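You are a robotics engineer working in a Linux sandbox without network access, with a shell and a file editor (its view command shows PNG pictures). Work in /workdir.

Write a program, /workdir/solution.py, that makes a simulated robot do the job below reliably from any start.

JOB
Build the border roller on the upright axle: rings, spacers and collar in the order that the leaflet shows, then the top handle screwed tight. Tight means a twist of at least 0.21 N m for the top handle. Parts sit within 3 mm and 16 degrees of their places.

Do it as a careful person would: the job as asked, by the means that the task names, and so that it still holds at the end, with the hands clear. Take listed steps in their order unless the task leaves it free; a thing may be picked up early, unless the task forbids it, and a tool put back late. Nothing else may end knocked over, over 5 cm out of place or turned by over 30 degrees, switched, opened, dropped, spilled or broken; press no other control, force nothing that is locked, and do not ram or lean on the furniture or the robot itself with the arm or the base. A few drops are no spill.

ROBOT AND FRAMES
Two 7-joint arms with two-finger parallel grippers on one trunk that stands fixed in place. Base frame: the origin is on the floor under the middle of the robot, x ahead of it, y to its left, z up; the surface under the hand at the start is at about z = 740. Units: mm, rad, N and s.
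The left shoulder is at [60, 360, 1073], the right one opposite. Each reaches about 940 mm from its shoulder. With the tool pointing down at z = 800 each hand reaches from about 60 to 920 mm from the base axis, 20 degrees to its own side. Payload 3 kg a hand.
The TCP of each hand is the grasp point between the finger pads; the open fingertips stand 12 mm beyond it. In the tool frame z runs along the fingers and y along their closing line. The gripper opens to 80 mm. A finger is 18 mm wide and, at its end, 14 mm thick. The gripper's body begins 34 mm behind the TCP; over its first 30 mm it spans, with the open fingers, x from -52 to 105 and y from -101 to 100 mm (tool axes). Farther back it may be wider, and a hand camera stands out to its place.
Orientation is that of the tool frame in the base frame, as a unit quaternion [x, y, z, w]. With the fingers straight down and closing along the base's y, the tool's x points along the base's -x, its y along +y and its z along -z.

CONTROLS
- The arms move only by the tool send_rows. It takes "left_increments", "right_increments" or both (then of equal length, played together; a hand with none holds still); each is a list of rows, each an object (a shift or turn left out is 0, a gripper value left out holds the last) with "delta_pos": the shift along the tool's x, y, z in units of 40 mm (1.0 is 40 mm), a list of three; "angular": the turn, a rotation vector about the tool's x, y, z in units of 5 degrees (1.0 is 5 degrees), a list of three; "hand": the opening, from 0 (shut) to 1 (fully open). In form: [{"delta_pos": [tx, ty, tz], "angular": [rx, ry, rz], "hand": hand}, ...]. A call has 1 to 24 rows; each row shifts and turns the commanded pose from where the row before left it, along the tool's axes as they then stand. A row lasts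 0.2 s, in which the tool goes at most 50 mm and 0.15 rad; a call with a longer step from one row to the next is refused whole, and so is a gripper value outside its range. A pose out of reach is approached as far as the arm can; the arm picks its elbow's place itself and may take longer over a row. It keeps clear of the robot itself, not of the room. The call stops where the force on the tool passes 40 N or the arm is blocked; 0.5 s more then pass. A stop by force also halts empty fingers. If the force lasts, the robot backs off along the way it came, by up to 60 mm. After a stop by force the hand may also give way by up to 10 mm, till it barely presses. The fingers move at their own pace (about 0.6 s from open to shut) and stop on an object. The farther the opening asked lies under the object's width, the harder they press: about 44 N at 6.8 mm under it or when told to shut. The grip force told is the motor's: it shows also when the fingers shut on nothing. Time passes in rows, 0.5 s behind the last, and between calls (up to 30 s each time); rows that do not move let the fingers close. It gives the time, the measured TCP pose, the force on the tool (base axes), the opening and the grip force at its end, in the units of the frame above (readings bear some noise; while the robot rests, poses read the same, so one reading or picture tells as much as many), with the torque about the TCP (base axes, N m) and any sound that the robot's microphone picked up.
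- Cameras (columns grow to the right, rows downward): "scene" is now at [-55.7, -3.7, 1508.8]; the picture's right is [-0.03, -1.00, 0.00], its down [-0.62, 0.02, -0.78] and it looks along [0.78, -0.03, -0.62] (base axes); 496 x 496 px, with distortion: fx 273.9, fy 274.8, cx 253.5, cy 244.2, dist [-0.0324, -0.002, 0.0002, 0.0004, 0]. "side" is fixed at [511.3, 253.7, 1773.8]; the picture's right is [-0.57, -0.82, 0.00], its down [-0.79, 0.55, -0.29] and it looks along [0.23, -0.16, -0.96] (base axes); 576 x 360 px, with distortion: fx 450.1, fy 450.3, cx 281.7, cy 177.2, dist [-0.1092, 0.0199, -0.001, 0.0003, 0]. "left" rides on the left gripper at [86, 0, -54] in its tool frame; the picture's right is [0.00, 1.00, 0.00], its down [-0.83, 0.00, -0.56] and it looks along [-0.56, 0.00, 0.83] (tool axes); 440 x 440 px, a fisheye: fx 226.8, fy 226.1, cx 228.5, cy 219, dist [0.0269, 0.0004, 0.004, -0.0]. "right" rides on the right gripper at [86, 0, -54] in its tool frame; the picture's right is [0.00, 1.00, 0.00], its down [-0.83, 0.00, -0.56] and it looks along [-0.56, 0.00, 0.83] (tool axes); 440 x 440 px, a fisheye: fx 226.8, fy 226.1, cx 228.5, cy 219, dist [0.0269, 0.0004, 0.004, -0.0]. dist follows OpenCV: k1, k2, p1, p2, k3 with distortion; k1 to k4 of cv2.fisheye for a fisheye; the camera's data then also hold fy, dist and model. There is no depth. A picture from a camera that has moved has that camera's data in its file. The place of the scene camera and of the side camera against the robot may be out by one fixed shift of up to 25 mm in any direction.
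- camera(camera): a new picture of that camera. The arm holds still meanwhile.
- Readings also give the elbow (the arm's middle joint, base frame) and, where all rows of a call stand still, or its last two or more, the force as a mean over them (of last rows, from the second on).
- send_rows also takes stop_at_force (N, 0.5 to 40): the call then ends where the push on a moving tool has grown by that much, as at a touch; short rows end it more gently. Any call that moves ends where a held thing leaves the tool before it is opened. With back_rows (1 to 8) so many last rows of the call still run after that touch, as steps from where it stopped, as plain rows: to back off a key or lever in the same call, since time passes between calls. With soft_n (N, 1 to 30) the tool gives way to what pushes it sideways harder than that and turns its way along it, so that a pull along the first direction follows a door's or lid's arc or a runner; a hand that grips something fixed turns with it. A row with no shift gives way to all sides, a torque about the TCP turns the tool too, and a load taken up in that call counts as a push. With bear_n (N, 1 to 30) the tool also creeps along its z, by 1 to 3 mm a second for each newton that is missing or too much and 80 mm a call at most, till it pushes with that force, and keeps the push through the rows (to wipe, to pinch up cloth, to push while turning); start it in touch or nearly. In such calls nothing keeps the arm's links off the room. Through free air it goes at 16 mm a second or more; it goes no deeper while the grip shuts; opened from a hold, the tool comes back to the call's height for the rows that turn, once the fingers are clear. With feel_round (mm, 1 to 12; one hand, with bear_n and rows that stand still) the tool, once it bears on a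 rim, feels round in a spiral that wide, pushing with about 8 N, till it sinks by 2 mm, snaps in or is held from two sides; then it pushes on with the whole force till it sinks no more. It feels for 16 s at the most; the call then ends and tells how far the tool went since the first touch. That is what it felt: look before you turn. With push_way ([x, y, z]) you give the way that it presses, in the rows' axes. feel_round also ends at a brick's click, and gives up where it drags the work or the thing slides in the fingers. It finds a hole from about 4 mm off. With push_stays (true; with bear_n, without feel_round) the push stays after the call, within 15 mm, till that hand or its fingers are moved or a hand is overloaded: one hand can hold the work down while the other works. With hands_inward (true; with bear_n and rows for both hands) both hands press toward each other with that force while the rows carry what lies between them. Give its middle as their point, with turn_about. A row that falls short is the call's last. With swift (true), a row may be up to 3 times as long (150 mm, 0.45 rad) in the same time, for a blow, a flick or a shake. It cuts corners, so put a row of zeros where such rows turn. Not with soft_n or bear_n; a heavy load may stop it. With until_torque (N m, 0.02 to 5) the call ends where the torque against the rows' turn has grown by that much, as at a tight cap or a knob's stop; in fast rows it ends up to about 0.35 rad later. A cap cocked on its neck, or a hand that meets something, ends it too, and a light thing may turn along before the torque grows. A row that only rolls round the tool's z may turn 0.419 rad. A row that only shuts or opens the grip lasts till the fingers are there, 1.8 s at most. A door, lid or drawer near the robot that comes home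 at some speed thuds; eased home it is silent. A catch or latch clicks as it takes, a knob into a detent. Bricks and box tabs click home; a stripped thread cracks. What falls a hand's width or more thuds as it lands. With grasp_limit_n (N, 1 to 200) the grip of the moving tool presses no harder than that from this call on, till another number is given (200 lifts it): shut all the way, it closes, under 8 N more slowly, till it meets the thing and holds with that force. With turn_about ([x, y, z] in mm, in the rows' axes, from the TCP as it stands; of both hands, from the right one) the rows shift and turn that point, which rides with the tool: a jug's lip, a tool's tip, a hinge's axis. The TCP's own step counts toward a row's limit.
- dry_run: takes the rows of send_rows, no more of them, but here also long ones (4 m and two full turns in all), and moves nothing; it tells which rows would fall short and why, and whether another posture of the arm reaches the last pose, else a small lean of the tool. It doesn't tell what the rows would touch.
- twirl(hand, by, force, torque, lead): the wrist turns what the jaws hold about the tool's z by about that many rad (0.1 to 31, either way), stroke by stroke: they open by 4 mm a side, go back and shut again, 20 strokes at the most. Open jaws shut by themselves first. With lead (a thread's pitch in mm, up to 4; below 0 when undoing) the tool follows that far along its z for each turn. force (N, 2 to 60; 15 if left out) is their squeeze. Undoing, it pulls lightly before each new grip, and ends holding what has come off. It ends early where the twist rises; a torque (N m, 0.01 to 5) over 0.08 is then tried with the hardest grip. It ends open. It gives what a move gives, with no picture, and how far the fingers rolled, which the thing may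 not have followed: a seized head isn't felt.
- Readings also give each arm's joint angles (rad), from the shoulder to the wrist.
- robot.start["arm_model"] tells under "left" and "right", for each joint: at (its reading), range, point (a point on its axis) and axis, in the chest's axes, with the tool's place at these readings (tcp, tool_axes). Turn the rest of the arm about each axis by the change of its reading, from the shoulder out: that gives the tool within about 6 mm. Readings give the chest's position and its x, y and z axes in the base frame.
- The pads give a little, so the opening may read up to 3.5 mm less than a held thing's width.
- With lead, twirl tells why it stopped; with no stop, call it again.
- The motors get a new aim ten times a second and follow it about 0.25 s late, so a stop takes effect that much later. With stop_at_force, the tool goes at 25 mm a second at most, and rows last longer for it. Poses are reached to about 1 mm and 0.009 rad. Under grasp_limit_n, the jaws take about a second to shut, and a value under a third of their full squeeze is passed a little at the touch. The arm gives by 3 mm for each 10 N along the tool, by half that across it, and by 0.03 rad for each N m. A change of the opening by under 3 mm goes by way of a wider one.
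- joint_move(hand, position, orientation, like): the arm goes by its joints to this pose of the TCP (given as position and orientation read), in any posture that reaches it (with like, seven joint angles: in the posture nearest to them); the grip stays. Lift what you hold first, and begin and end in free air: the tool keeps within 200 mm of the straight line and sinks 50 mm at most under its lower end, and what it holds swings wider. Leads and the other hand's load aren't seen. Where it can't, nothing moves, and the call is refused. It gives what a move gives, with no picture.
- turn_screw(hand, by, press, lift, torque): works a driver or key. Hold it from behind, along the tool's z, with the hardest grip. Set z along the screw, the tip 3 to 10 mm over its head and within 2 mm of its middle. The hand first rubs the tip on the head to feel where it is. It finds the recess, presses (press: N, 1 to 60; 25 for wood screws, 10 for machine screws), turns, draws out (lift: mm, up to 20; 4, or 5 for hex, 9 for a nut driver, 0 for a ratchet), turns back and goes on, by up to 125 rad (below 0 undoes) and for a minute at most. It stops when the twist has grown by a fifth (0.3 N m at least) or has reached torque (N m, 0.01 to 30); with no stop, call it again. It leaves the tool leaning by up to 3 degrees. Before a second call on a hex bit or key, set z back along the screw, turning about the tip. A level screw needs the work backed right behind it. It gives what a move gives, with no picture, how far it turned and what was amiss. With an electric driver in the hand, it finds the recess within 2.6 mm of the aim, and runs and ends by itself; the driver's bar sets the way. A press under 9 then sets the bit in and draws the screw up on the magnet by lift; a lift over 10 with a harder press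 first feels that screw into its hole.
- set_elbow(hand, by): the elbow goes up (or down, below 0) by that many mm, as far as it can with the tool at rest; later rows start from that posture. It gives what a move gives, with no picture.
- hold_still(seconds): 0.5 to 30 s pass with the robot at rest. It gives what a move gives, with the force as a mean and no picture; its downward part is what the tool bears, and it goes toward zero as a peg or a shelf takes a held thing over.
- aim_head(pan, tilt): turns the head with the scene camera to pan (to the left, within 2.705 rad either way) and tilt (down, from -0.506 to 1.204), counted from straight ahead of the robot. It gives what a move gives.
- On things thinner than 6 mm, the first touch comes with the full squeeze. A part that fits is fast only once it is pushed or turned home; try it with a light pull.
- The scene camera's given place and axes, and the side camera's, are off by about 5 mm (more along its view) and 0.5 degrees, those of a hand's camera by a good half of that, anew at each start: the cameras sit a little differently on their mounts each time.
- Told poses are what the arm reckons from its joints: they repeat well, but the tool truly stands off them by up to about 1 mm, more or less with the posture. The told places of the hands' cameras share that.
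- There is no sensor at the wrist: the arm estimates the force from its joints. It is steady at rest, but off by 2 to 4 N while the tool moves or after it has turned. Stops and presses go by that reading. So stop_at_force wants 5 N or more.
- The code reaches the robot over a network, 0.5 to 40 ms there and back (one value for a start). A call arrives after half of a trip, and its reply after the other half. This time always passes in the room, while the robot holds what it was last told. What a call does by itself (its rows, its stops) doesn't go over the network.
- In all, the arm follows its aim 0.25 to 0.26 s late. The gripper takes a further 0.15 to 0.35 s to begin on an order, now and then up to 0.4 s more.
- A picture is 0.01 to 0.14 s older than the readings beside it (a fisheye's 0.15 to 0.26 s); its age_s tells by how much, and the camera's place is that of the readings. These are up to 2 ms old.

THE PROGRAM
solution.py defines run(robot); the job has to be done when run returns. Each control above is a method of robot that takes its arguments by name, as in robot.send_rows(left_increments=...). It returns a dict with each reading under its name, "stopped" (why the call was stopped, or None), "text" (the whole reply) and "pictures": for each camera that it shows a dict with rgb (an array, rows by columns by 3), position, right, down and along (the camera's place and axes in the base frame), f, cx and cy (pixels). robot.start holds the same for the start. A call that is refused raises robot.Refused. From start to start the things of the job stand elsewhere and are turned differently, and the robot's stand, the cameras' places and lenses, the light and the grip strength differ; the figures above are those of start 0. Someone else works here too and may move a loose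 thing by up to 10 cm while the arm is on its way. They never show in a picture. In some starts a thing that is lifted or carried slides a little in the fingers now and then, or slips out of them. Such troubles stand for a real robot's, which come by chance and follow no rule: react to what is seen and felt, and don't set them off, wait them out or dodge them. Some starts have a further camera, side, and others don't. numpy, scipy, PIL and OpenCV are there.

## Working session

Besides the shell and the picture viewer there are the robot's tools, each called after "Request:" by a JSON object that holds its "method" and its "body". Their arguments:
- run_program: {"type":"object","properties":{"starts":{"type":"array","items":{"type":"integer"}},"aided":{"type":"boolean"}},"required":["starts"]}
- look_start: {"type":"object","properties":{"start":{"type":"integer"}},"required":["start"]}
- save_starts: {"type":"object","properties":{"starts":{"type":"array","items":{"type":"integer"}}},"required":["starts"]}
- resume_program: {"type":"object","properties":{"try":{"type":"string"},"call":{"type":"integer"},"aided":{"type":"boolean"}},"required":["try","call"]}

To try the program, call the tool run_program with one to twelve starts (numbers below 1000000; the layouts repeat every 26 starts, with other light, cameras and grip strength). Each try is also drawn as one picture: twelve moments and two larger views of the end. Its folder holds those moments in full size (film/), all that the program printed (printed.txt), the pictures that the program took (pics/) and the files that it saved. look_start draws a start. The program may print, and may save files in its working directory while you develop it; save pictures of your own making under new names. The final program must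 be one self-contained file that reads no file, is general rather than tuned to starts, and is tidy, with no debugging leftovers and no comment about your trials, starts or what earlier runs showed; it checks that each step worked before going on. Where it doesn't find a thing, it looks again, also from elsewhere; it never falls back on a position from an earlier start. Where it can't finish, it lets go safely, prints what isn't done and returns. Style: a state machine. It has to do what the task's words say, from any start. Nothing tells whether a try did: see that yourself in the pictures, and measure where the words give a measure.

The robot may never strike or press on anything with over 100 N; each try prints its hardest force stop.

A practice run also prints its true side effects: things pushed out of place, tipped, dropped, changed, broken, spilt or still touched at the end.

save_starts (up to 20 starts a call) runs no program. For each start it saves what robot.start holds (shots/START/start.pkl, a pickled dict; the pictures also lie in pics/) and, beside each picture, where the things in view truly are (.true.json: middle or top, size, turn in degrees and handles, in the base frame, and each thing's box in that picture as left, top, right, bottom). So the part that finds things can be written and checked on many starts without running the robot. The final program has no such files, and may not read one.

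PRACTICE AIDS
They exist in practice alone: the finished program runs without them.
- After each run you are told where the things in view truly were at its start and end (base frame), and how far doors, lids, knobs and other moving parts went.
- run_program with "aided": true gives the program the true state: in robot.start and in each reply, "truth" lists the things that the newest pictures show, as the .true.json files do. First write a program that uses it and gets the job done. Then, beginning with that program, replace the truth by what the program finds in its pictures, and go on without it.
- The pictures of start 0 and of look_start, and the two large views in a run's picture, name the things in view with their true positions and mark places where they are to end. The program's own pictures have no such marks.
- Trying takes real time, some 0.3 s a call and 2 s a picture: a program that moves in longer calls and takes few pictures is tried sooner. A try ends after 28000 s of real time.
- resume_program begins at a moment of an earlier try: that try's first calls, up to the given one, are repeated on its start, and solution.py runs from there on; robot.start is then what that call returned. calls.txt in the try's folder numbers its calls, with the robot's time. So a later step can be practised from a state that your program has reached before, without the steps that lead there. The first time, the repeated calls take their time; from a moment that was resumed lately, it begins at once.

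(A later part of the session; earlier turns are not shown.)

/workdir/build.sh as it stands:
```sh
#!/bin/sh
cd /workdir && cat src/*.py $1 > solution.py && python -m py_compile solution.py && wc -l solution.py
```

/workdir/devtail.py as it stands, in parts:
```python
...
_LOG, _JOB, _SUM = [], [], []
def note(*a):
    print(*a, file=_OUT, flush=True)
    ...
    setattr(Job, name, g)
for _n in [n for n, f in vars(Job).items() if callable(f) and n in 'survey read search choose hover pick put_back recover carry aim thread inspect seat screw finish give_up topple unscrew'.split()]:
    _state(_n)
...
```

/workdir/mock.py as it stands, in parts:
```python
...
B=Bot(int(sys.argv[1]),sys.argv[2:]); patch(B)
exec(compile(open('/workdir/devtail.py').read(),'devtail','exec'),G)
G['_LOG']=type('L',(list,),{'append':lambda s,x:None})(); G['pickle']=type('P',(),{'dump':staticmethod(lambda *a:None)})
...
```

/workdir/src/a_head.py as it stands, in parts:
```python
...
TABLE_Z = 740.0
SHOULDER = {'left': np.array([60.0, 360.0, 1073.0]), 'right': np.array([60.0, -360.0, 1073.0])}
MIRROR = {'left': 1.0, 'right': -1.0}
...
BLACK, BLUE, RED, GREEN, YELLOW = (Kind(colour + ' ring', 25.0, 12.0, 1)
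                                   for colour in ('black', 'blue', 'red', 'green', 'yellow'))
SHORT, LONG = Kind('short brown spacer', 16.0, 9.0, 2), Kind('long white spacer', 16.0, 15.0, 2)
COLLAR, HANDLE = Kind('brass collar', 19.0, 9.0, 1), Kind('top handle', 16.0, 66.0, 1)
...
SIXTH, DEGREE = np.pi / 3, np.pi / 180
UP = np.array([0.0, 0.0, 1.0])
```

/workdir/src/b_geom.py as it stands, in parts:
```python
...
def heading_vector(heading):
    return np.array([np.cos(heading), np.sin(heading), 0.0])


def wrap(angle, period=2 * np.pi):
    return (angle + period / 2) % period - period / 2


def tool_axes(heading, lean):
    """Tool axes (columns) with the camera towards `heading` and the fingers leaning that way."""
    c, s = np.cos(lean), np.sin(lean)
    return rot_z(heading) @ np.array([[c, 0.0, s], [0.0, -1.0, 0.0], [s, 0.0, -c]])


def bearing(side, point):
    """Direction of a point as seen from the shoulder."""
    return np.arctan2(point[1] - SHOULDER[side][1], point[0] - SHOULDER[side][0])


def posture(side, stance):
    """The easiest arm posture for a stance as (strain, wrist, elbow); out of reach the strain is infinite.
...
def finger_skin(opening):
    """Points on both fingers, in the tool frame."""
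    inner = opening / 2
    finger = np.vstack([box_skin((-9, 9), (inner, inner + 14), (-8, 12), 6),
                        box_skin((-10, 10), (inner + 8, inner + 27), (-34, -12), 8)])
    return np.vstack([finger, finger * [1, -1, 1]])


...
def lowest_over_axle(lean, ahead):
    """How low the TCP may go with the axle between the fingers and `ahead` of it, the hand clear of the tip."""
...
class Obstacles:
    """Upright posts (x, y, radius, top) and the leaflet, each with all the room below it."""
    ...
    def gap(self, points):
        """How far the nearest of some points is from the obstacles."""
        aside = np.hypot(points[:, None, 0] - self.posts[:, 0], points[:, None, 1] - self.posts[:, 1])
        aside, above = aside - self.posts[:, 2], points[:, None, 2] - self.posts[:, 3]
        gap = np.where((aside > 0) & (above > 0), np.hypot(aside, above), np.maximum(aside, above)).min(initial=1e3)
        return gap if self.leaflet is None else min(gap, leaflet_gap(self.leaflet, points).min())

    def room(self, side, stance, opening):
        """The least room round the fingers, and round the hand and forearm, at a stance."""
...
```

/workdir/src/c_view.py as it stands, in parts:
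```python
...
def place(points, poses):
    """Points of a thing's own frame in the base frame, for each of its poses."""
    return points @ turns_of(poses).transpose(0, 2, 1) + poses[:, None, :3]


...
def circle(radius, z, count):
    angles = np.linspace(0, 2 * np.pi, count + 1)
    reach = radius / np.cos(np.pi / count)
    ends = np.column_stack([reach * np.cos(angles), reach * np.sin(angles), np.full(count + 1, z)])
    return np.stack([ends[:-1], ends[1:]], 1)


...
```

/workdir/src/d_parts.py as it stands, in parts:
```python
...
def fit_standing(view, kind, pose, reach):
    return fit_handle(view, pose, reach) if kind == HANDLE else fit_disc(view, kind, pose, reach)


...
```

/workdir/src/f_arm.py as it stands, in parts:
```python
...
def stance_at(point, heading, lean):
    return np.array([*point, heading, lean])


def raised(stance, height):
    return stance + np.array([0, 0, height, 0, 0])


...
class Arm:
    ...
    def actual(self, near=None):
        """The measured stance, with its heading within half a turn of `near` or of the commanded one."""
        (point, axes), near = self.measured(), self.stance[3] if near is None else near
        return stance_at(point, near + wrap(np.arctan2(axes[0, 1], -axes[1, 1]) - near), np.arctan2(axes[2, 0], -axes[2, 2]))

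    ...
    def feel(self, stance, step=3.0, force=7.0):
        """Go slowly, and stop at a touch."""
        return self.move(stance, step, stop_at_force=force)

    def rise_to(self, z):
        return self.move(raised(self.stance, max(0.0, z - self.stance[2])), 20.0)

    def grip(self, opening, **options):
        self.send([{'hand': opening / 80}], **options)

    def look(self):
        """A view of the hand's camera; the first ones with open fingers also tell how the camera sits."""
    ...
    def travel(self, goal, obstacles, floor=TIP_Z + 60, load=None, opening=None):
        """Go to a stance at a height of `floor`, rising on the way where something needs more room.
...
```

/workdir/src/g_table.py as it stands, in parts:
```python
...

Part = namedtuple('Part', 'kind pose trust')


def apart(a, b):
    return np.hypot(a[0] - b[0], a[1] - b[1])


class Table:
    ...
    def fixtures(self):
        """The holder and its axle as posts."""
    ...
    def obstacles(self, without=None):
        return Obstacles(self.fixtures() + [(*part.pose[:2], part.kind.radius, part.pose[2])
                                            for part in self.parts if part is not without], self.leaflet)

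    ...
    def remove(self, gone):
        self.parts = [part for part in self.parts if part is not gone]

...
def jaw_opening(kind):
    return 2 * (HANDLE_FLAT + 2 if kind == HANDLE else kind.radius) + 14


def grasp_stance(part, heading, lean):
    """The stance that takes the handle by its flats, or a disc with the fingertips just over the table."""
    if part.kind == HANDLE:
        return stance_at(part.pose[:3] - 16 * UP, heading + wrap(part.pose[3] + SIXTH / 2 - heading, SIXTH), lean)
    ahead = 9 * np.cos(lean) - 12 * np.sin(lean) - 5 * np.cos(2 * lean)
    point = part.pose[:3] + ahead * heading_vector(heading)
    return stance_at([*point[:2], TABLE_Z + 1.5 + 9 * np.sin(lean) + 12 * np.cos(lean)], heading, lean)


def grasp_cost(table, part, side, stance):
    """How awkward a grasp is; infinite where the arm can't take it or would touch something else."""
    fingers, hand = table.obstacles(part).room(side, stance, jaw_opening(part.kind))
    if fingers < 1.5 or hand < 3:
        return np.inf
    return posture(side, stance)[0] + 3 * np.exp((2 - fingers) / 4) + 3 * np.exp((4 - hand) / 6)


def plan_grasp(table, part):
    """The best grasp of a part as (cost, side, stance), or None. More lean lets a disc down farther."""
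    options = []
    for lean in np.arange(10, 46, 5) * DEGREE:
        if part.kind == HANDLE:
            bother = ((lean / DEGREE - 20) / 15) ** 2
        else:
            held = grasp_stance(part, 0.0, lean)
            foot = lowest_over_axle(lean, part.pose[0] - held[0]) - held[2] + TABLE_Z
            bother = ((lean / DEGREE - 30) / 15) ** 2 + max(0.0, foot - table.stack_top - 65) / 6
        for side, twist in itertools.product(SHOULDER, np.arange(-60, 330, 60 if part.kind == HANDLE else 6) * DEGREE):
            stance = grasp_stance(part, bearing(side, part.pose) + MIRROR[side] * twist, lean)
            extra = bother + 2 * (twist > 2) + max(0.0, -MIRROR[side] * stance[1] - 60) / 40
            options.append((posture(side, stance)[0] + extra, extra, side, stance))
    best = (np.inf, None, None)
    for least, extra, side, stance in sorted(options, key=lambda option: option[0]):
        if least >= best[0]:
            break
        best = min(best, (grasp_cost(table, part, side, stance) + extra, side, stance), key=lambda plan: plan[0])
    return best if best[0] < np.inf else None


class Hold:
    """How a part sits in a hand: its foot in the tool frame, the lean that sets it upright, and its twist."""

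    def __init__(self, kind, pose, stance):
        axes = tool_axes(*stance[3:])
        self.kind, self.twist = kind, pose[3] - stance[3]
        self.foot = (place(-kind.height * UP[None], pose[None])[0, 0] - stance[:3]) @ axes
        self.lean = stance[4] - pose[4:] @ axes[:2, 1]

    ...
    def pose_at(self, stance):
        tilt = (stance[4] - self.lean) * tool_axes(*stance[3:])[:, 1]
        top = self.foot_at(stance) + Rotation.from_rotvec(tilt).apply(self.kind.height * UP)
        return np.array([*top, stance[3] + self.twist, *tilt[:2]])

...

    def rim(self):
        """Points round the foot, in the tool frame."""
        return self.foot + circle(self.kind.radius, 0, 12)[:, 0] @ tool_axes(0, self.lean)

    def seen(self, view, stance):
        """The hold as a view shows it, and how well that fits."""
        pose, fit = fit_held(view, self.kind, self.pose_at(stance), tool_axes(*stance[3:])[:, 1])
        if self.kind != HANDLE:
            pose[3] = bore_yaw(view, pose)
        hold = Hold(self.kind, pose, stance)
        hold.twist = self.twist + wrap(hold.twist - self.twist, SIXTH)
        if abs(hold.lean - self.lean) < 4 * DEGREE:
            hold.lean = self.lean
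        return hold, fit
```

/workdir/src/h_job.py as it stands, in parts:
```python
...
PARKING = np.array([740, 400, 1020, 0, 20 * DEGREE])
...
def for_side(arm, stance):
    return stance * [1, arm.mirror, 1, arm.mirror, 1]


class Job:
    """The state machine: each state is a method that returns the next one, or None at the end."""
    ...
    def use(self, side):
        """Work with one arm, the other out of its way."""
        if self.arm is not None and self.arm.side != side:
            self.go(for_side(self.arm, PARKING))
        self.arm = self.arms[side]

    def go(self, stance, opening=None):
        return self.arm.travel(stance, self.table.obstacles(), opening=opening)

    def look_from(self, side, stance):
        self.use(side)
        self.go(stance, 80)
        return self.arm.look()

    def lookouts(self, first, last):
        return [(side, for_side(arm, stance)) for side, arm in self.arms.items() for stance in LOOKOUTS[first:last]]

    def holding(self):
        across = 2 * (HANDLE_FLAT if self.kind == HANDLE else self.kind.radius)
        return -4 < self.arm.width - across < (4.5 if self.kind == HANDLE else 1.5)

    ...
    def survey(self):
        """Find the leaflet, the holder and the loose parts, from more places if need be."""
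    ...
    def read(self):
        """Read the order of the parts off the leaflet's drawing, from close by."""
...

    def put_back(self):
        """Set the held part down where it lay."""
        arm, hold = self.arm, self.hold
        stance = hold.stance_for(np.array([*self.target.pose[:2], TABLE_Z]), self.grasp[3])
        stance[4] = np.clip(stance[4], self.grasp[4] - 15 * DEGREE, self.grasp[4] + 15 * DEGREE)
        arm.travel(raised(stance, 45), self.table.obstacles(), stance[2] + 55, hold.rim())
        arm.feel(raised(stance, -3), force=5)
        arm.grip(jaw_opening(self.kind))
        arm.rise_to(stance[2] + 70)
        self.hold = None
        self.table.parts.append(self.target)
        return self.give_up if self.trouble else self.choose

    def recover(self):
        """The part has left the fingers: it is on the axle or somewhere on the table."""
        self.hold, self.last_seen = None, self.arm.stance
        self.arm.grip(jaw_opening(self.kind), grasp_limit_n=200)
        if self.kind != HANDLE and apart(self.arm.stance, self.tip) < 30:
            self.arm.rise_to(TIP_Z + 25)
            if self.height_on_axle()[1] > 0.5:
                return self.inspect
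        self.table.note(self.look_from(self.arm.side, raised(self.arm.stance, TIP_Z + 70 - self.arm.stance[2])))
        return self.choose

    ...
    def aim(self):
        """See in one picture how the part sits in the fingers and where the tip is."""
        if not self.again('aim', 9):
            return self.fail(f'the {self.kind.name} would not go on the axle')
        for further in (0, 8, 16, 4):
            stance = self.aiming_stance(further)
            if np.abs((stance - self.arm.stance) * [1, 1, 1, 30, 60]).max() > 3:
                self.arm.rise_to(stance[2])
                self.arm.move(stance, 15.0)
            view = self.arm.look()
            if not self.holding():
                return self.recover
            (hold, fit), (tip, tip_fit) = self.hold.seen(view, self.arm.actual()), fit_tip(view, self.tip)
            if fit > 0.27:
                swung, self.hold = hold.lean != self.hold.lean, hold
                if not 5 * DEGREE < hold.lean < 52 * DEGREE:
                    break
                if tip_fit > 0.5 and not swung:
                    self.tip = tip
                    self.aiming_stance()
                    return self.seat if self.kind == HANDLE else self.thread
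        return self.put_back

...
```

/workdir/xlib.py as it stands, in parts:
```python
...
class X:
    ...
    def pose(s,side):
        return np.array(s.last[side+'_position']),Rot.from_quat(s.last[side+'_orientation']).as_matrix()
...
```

```bash
cd /workdir && python - <<'E'
def sub(f,a,b):
    s=open(f).read(); assert s.count(a)==1,(f,a,s.count(a)); open(f,'w').write(s.replace(a,b))
def between(f,a,b,new):
    s=open(f).read(); i=s.index(a); j=s.index(b,i) if b else len(s); open(f,'w').write(s[:i]+new+s[j:])
g='src/g_table.py'
between(g,"Part = namedtuple","def apart",'''class Part(namedtuple('Part', 'kind pose trust')):
    """A loose part, and how sure its sighting was."""

    @property
    def fallen(self):
        return np.hypot(*self.pose[4:]) > 14 * DEGREE

    def point(self, depth):
        """The point of its axis that lies so far behind its upper face."""
        return place(-depth * UP[None], self.pose[None])[0, 0]

    def posts(self):
        radius, height = self.kind.radius, self.kind.height
        if not self.fallen:
            return [(*self.pose[:2], radius, self.pose[2])]
        middles = [self.point(depth) for depth in ((12, 33, 54) if self.kind == HANDLE else (height / 2,))]
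        return [(x, y, radius + 2, z + radius) for x, y, z in middles]


''')
sub(g,'''        return Obstacles(self.fixtures() + [(*part.pose[:2], part.kind.radius, part.pose[2])
                                            for part in self.parts if part is not without], self.leaflet)''',
'''        posts = [post for part in self.parts if part is not without for post in part.posts()]
        return Obstacles(self.fixtures() + posts, self.leaflet)''')
between(g,"def grasp_stance","def grasp_cost",'''def grasp_stance(part, heading, lean):
    """The stance nearest a heading that takes a part: across its axis, by its flats, or low on its rim."""
    lowest = TABLE_Z + 2.2 + 9 * abs(np.sin(lean)) + 12 * np.cos(lean)
    if part.fallen:
        x, y, z = part.point(20 if part.kind == HANDLE else part.kind.height / 2)
        return stance_at([x, y, max(z, lowest)], heading + wrap(np.arctan2(-part.pose[4], part.pose[5]) - heading, np.pi), lean)
    if part.kind == HANDLE:
        return stance_at(part.point(16), heading + wrap(part.pose[3] + SIXTH / 2 - heading, SIXTH), lean)
    ahead = 9 * np.cos(lean) - 12 * np.sin(lean) - 5 * np.cos(2 * lean)
    return stance_at([*(part.pose[:3] + ahead * heading_vector(heading))[:2], lowest], heading, lean)


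''')
between(g,"def plan_grasp","class Hold",'''def cheapest(options, cost):
    """Of options (least cost, extra cost, side, stance), the best as (cost, side, stance), or None."""
    best = (np.inf, None, None)
    for least, extra, side, stance in sorted(options, key=lambda option: option[0]):
        if least >= best[0]:
            break
        best = min(best, (cost(side, stance) + extra, side, stance), key=lambda plan: plan[0])
    return best if best[0] < np.inf else None


def plan_grasp(table, part):
    """The best grasp of a part as (cost, side, stance), or None."""
    def bother(stance):
        """More lean lets a disc down the axle farther; a lying handle needs a lean that can stand it up."""
        lean = stance[4] / DEGREE
        if part.fallen and part.kind == HANDLE:
            upright = Hold(HANDLE, part.pose, stance).lean / DEGREE
            return min(max(-42 - upright, upright - 72, 0) / 3, 8)
        if part.fallen or part.kind == HANDLE:
            return ((lean - 20) / 15) ** 2
        return ((lean - 30) / 15) ** 2 + max(0.0, falls[stance[4]] - 65) / 6

    leans = np.arange(-25 if part.fallen else 10, 51 if part.fallen else 46, 5) * DEGREE
    twists = np.arange(-60, 330, 180 if part.fallen else 60 if part.kind == HANDLE else 6) * DEGREE
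    falls, options = {}, []
    for lean in leans:
        stance = grasp_stance(part, 0.0, lean)
        falls[lean] = lowest_over_axle(lean, part.pose[0] - stance[0]) - stance[2] + TABLE_Z - table.stack_top
        for side, twist in itertools.product(SHOULDER, twists):
            stance = grasp_stance(part, bearing(side, part.pose) + MIRROR[side] * twist, lean)
            extra = bother(stance) + 2 * (twist > 2) + max(0.0, -MIRROR[side] * stance[1] - 60) / 40
            options.append((posture(side, stance)[0] + extra, extra, side, stance))
    return cheapest(options, lambda side, stance: grasp_cost(table, part, side, stance))


def plan_set_down(table, side, hold, start):
    """A stance that sets a held part on a free spot: upright if it can, else so that it can be next time."""
    obstacles, options = table.obstacles(), []
    spots = [np.array([x, MIRROR[side] * y, TABLE_Z]) for x in range(660, 861, 40) for y in range(100, 381, 40)]
    spots = sorted(spots, key=lambda spot: apart(spot, start) - 6 * min(obstacles.gap(spot[None]), 80))[:12]
    for lean, twist in itertools.product(np.arange(-45, 76, 5) * DEGREE, np.arange(0, 211, 30) * DEGREE):
        tilt = lean - hold.lean
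        if hold.kind != HANDLE:
            extra = (wrap(tilt, np.pi) / 0.4) ** 2
        elif abs(tilt) < 12 * DEGREE:
            extra = (tilt / 0.15) ** 2
        else:
            extra = 15 + ((abs(tilt) - np.pi / 2) / 0.15) ** 2 + 10 * (1 - np.sign(tilt) * np.cos(twist))
        for rank, spot in enumerate(spots if extra < 22 else []):
            heading = bearing(side, spot) + MIRROR[side] * twist
            depth = -np.vstack([hold.rims(), finger_skin(0)]) @ tool_axes(heading, lean)[2]
            stance = stance_at(spot + depth.max() * UP, heading, lean)
            cost = extra + rank / 6 + 2 * (twist > 2)
            options.append((posture(side, stance)[0] + cost, cost, side, stance))

    def cost(side, stance):
        fingers, hand = obstacles.room(side, stance, jaw_opening(hold.kind))
        load = obstacles.gap(stance[:3] + hold.rims() @ tool_axes(*stance[3:]).T)
        return posture(side, stance)[0] if min(fingers, load) > 12 and hand > 4 else np.inf

    return cheapest(options, cost)


''')
between(g,"    def rim(self)","    def seen",'''    def rims(self):
        """Points round both ends, in the tool frame."""
        rims = np.vstack([circle(self.kind.radius, z, 24)[:, 0] for z in (0, self.kind.height)])
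        return self.foot + rims @ tool_axes(0, self.lean)

''')
h='src/h_job.py'
between(h,"    def put_back","    def recover",'''    def set_down(self):
        """Put a part that is badly held on the table, to take it anew."""
        arm, hold = self.arm, self.hold
        plan = plan_set_down(self.table, arm.side, hold, arm.stance)
        stance = self.grasp if plan is None else plan[2]
        arm.travel(raised(stance, 25), self.table.obstacles(), TABLE_Z + 110, hold.rims())
        if not self.holding():
            return self.recover
        arm.feel(raised(stance, -4), 2.0, 5.0)
        arm.grip(jaw_opening(self.kind))
        arm.rise_to(stance[2] + 70)
        return self.recover

''')
s=open(h).read().replace('self.put_back','self.set_down').replace('hold.rim()','hold.rims()'); open(h,'w').write(s)
E
sed -i 's/put_back/set_down/' devtail.py
cat > e6.py <<'E'


def _experiment(robot):
    J = Job(robot); _JOB[:] = J, 'x'
    J.survey(); J.order = [BLACK, SHORT, BLUE, LONG, RED, LONG, GREEN, SHORT, YELLOW, COLLAR]; T = J.table
    rng = np.random.default_rng(int(abs(J.arms['left'].stance[0]) * 10)); seen = []
    for part in sorted(T.parts, key=lambda p: (p.kind == HANDLE, p.pose[1] < 0)):
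        if seen.count(part.kind) or (part.kind in (BLUE, GREEN) and 0): continue
        kind = part.kind; options = []
        for side in SHOULDER:
            for tw in np.arange(-60, 330, 10) * DEGREE:
                st = grasp_stance(part, bearing(side, part.pose) + MIRROR[side] * tw, (45 if kind == HANDLE else -25) * DEGREE)
                options.append((posture(side, st)[0], 0, side, st))
        plan = cheapest([o for o in options if MIRROR[o[2]] * o[3][1] > -60], lambda side, st: grasp_cost(T, part, side, st))
        if plan is None or plan[0] > 8: note('skip', kind.name); continue
        seen.append(kind); J.use(plan[1]); arm = J.arm; st = plan[2]
        J.go(raised(st, 60), jaw_opening(kind)); v = arm.look()
        part2 = part._replace(pose=fit_standing(v, kind, part.pose, 8)[0]); st = grasp_stance(part2, *st[3:])
        arm.feel(st); arm.grip(0); hold = Hold(kind, part2.pose, arm.actual()); T.remove(part)
        lean = (-15 if kind == HANDLE else 59) * DEGREE; ob = T.obstacles(); options = []
        for k in range(300):
            spot = np.array([rng.uniform(640, 880), MIRROR[arm.side] * rng.uniform(60, 380), max(763, 741 + kind.radius) + 15 * (kind == HANDLE)])
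            s2 = stance_at(spot, bearing(arm.side, spot) + arm.mirror * rng.uniform(-0.5, 3.3), lean)
            if posture(arm.side, s2)[0] < 3 and ob.gap(spot[None] - [0, 0, 20]) > 50 and min(ob.room(arm.side, s2, 70)) > 2: break
        arm.travel(raised(s2, 20), ob, 860, hold.rims()); arm.feel(s2, 2.0, 5.0); arm.grip(jaw_opening(kind)); arm.rise_to(830)
        T.parts.append(Part(kind, hold.pose_at(s2), 0.5)); _JOB[1] = 'fallen ' + kind.name; arm.look(); _JOB[1] = 'x'
        note('PUT', kind.name, s2[:3], s2[3] / DEGREE)
    _JOB[1] = 'lookout'
    for side, st in J.lookouts(0, 7): J.look_from(side, st)
    _JOB[1] = 'close'
    for part in T.parts:
        plan = part.fallen and plan_grasp(T, part)
        if plan:
            J.use(plan[1]); J.go(raised(plan[2], 75), jaw_opening(part.kind)); J.arm.look()
    J.go(for_side(J.arm, PARKING))
_run = _experiment
E
cat devtail.py e6.py > /tmp/tail.py; ./build.sh /tmp/tail.py; sed 's#/workdir/devtail.py#/tmp/tail.py#' mock.py > /tmp/mock2.py; for n in 7 13; do python /tmp/mock2.py $n 2>&1 | tail -3;  grep -E 'PUT|skip' /tmp/mock/out.txt | tr '\n' ';'; done
```

```text
1418 solution.py
    G['run'](B); print(sys.argv[1],len(B.parts),'parts; time',round(B.r['time_s']),'calls',B.calls,'worst',round(B.worst),B.where,'infeasible rows',B.bad,'drop',round(B.drop))
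                                                                                                                          ^^^^^^^
AttributeError: 'Bot' object has no attribute 'where'
PUT long white spacer [873.4 366.4 763. ] 106.12299823939921;PUT black ring [664.  181.6 766. ] 100.73594437377434;PUT green ring [853.5 297.2 766. ] 42.888631115620974;PUT short brown spacer [753.2  85.9 763. ] 117.95429747526028;PUT yellow ring [724.2 313.6 766. ] 61.98625367588922;PUT brass collar [746.6 -69.6 763. ] -3.097620587295973;PUT blue ring [835.4 230.4 766. ] 51.292195085629785;PUT red ring [ 654.  -177.9  766. ] -54.953960318275236;PUT top handle [ 742.2 -235.4  778. ] -149.25450273471526;    G['run'](B); print(sys.argv[1],len(B.parts),'parts; time',round(B.r['time_s']),'calls',B.calls,'worst',round(B.worst),B.where,'infeasible rows',B.bad,'drop',round(B.drop))
                                                                                                                          ^^^^^^^
AttributeError: 'Bot' object has no attribute 'where'
PUT long white spacer [873.4 366.4 763. ] 106.12299823939921;PUT black ring [853.5 297.2 766. ] 42.888631115620974;PUT green ring [694.9  93.4 766. ] 32.17040133065834;PUT short brown spacer [846.7 221.6 763. ] 107.07911569782556;PUT yellow ring [647.2 300.9 766. ] 121.34841200577354;PUT blue ring [ 724.2 -313.6  766. ] -61.98625367588922;PUT red ring [ 864.  -278.4  766. ] -67.04591000701613;PUT brass collar [ 820.9 -321.2  763. ] -33.52109096412066;PUT top handle [ 642.8 -331.5  778. ] 29.893777302745242;
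```

```bash
cd /workdir && ls && wc -l src/*.py && cat e6.py && cat devtail.py && cat build.sh
```

```text
__pycache__
aided1.py
an1.py
build.sh
cam.py
dev.py
devtail.py
e1.py
e2.py
e3.py
e4.py
e5.py
e6.py
mock.py
mont.py
pics
runs
shots
show.py
solution.py
src
start0
summ.py
t1.py
t10.py
t11.py
t12.py
t13.py
t14.py
t15.py
t16.py
t17.py
t18.py
t19.py
t2.py
t20.py
t21.py
t22.py
t3.py
t4.py
t5.py
t6.py
t7.py
t8.py
t9.py
tplan.py
v
xlib.py
   33 src/a_head.py
  119 src/b_geom.py
  143 src/c_view.py
  245 src/d_parts.py
   73 src/e_leaflet.py
  120 src/f_arm.py
  220 src/g_table.py
  357 src/h_job.py
 1310 total


def _experiment(robot):
    J = Job(robot); _JOB[:] = J, 'x'
    J.survey(); J.order = [BLACK, SHORT, BLUE, LONG, RED, LONG, GREEN, SHORT, YELLOW, COLLAR]; T = J.table
    rng = np.random.default_rng(int(abs(J.arms['left'].stance[0]) * 10)); seen = []
    for part in sorted(T.parts, key=lambda p: (p.kind == HANDLE, p.pose[1] < 0)):
        if seen.count(part.kind) or (part.kind in (BLUE, GREEN) and 0): continue
        kind = part.kind; options = []
        for side in SHOULDER:
            for tw in np.arange(-60, 330, 10) * DEGREE:
                st = grasp_stance(part, bearing(side, part.pose) + MIRROR[side] * tw, (45 if kind == HANDLE else -25) * DEGREE)
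                options.append((posture(side, st)[0], 0, side, st))
        plan = cheapest([o for o in options if MIRROR[o[2]] * o[3][1] > -60], lambda side, st: grasp_cost(T, part, side, st))
        if plan is None or plan[0] > 8: note('skip', kind.name); continue
        seen.append(kind); J.use(plan[1]); arm = J.arm; st = plan[2]
        J.go(raised(st, 60), jaw_opening(kind)); v = arm.look()
        part2 = part._replace(pose=fit_standing(v, kind, part.pose, 8)[0]); st = grasp_stance(part2, *st[3:])
        arm.feel(st); arm.grip(0); hold = Hold(kind, part2.pose, arm.actual()); T.remove(part)
        lean = (-15 if kind == HANDLE else 59) * DEGREE; ob = T.obstacles(); options = []
        for k in range(300):
            spot = np.array([rng.uniform(640, 880), MIRROR[arm.side] * rng.uniform(60, 380), max(763, 741 + kind.radius) + 15 * (kind == HANDLE)])
            s2 = stance_at(spot, bearing(arm.side, spot) + arm.mirror * rng.uniform(-0.5, 3.3), lean)
            if posture(arm.side, s2)[0] < 3 and ob.gap(spot[None] - [0, 0, 20]) > 50 and min(ob.room(arm.side, s2, 70)) > 2: break
        arm.travel(raised(s2, 20), ob, 860, hold.rims()); arm.feel(s2, 2.0, 5.0); arm.grip(jaw_opening(kind)); arm.rise_to(830)
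        T.parts.append(Part(kind, hold.pose_at(s2), 0.5)); _JOB[1] = 'fallen ' + kind.name; arm.look(); _JOB[1] = 'x'
        note('PUT', kind.name, s2[:3], s2[3] / DEGREE)
    _JOB[1] = 'lookout'
    for side, st in J.lookouts(0, 7): J.look_from(side, st)
    _JOB[1] = 'close'
    for part in T.parts:
        plan = part.fallen and plan_grasp(T, part)
        if plan:
            J.use(plan[1]); J.go(raised(plan[2], 75), jaw_opening(part.kind)); J.arm.look()
    J.go(for_side(J.arm, PARKING))
_run = _experiment


import pickle, traceback, time as _time
np.set_printoptions(precision=1, suppress=True, linewidth=220)
_OUT = open('out.txt', 'w')
_LOG, _JOB, _SUM = [], [], []
def note(*a):
    print(*a, file=_OUT, flush=True)
def _truth(r):
    t = r.get('truth') or []
    j = _JOB[0] if _JOB else None
    if not t or j is None or j.arm is None: return ''
    near = [o for o in t if apart(o['centre'], j.arm.stance) < 70 and 'axle' not in o['name'] and 'leaf' not in o['name']]
    near = sorted(near, key=lambda o: np.linalg.norm(o['centre'] - j.arm.stance[:3]))[:1]
    return [(o['name'][:9], o['centre'], o['yaw'], o['tilt']) for o in near]
class _Spy:
    def __init__(s, robot):
        s.robot, s.start, s.last, s.n, s.Refused = robot, robot.start, robot.start, 0, robot.Refused
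    def __getattr__(s, name):
        def call(**k):
            r = getattr(s.robot, name)(**k); s.n += 1
            if name == 'camera':
                j = _JOB[0]
                _LOG.append((s.n, k['camera'], r['pictures'][k['camera']], {a: b for a, b in s.last.items() if a not in ('pictures', 'text', 'truth')}, r.get('truth'),
                             (_JOB[1], len(j.table.stack), j.tip, j.hold and dict(vars(j.hold), kind=j.hold.kind.name), j.target and (j.target.kind.name, j.target.pose))))
                note(f'#{s.n} picture {len(_LOG)-1}', k['camera'], _truth(r))
            elif 'time_s' in r:
                s.last = r
                for side in SHOULDER:
                    if side + '_increments' in k or k.get('hand') == side:
                        R = Rotation.from_quat(r[side + '_orientation']).as_matrix()
                        note(f"#{s.n} t{r['time_s']} {side[0]} n{len(k.get(side+'_increments', []))}", np.array(r[side + '_position']), 'h%.0f l%.0f' % (np.degrees(np.arctan2(R[0, 1], -R[1, 1])), np.degrees(np.arctan2(R[2, 0], -R[2, 2]))),
                             'F', r[side + '_force'], 'Tz', r[side + '_wrist_torque'][2], 'w', r[side + '_gripper_width'], (r['stopped'] or '')[:70], r.get('heard') or '', _truth(r) if _JOB[1] == 'screw' else '')
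                if r.get('heard'): _SUM.append('HEARD(%s)' % str(r['heard'])[:30])
            return r
        return call
def _fmt(v):
    if isinstance(v, tuple): return ' '.join(_fmt(x) for x in v)
    if isinstance(v, Hold): return 'hold(foot %s lean %.1f twist %.1f)' % (v.foot, v.lean / DEGREE, v.twist / DEGREE % 60)
    if isinstance(v, np.ndarray) and v.shape == (6,): return '%s %s' % (v[:3], v[3:] / DEGREE)
    if isinstance(v, float): return '%.2f' % v
    if isinstance(v, list): return ''.join(k.name[0] for k in v)
    return str(v)
def _trace(f):
    def g(*a, **k):
        r = f(*a, **k); note('   ', f.__name__, _fmt(r)); return r
    return g
for _n in ('find_leaflet', 'find_holder', 'read_order', 'fit_standing', 'fit_held', 'fit_tip', 'fit_threaded'):
    globals()[_n] = _trace(globals()[_n])
Hold.seen = _trace(Hold.seen)
def _state(name):
    f = getattr(Job, name)
    def g(self):
        _JOB[:] = self, name
        note('==', name, len(self.table.stack), self.order and len(self.table.stack) < 11 and self.kind.name)
        r = f(self)
        if name in ('survey', 'hover', 'search', 'recover'): note('    parts', [(p.kind.name[:3], *np.round(p.pose[:2]).astype(int).tolist(), round(float(p.trust), 2)) for p in self.table.parts])
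        usual = dict(survey='read', read='choose', choose='hover', hover='pick', pick='carry', carry='aim', aim='thread seat', thread='inspect', inspect='choose', seat='screw', screw='finish', finish='None')
        nxt = getattr(r, 'state_name', 'None')
        if nxt not in usual.get(name, ''): _SUM.append(f'{len(self.table.stack)}:{name}>{nxt}')
        return r
    g.state_name = name
    setattr(Job, name, g)
for _n in [n for n, f in vars(Job).items() if callable(f) and n in 'survey read search choose hover pick set_down recover carry aim thread inspect seat screw finish give_up topple unscrew'.split()]:
    _state(_n)
_run = run
def run(robot):
    try:
        _run(_Spy(robot))
    finally:
        pickle.dump(_LOG, open('log.pkl', 'wb'))
        note('cpu', _time.process_time()); print('ODD', ' '.join(_SUM))
#!/bin/sh
cd /workdir && cat src/*.py $1 > solution.py && python -m py_compile solution.py && wc -l solution.py
```

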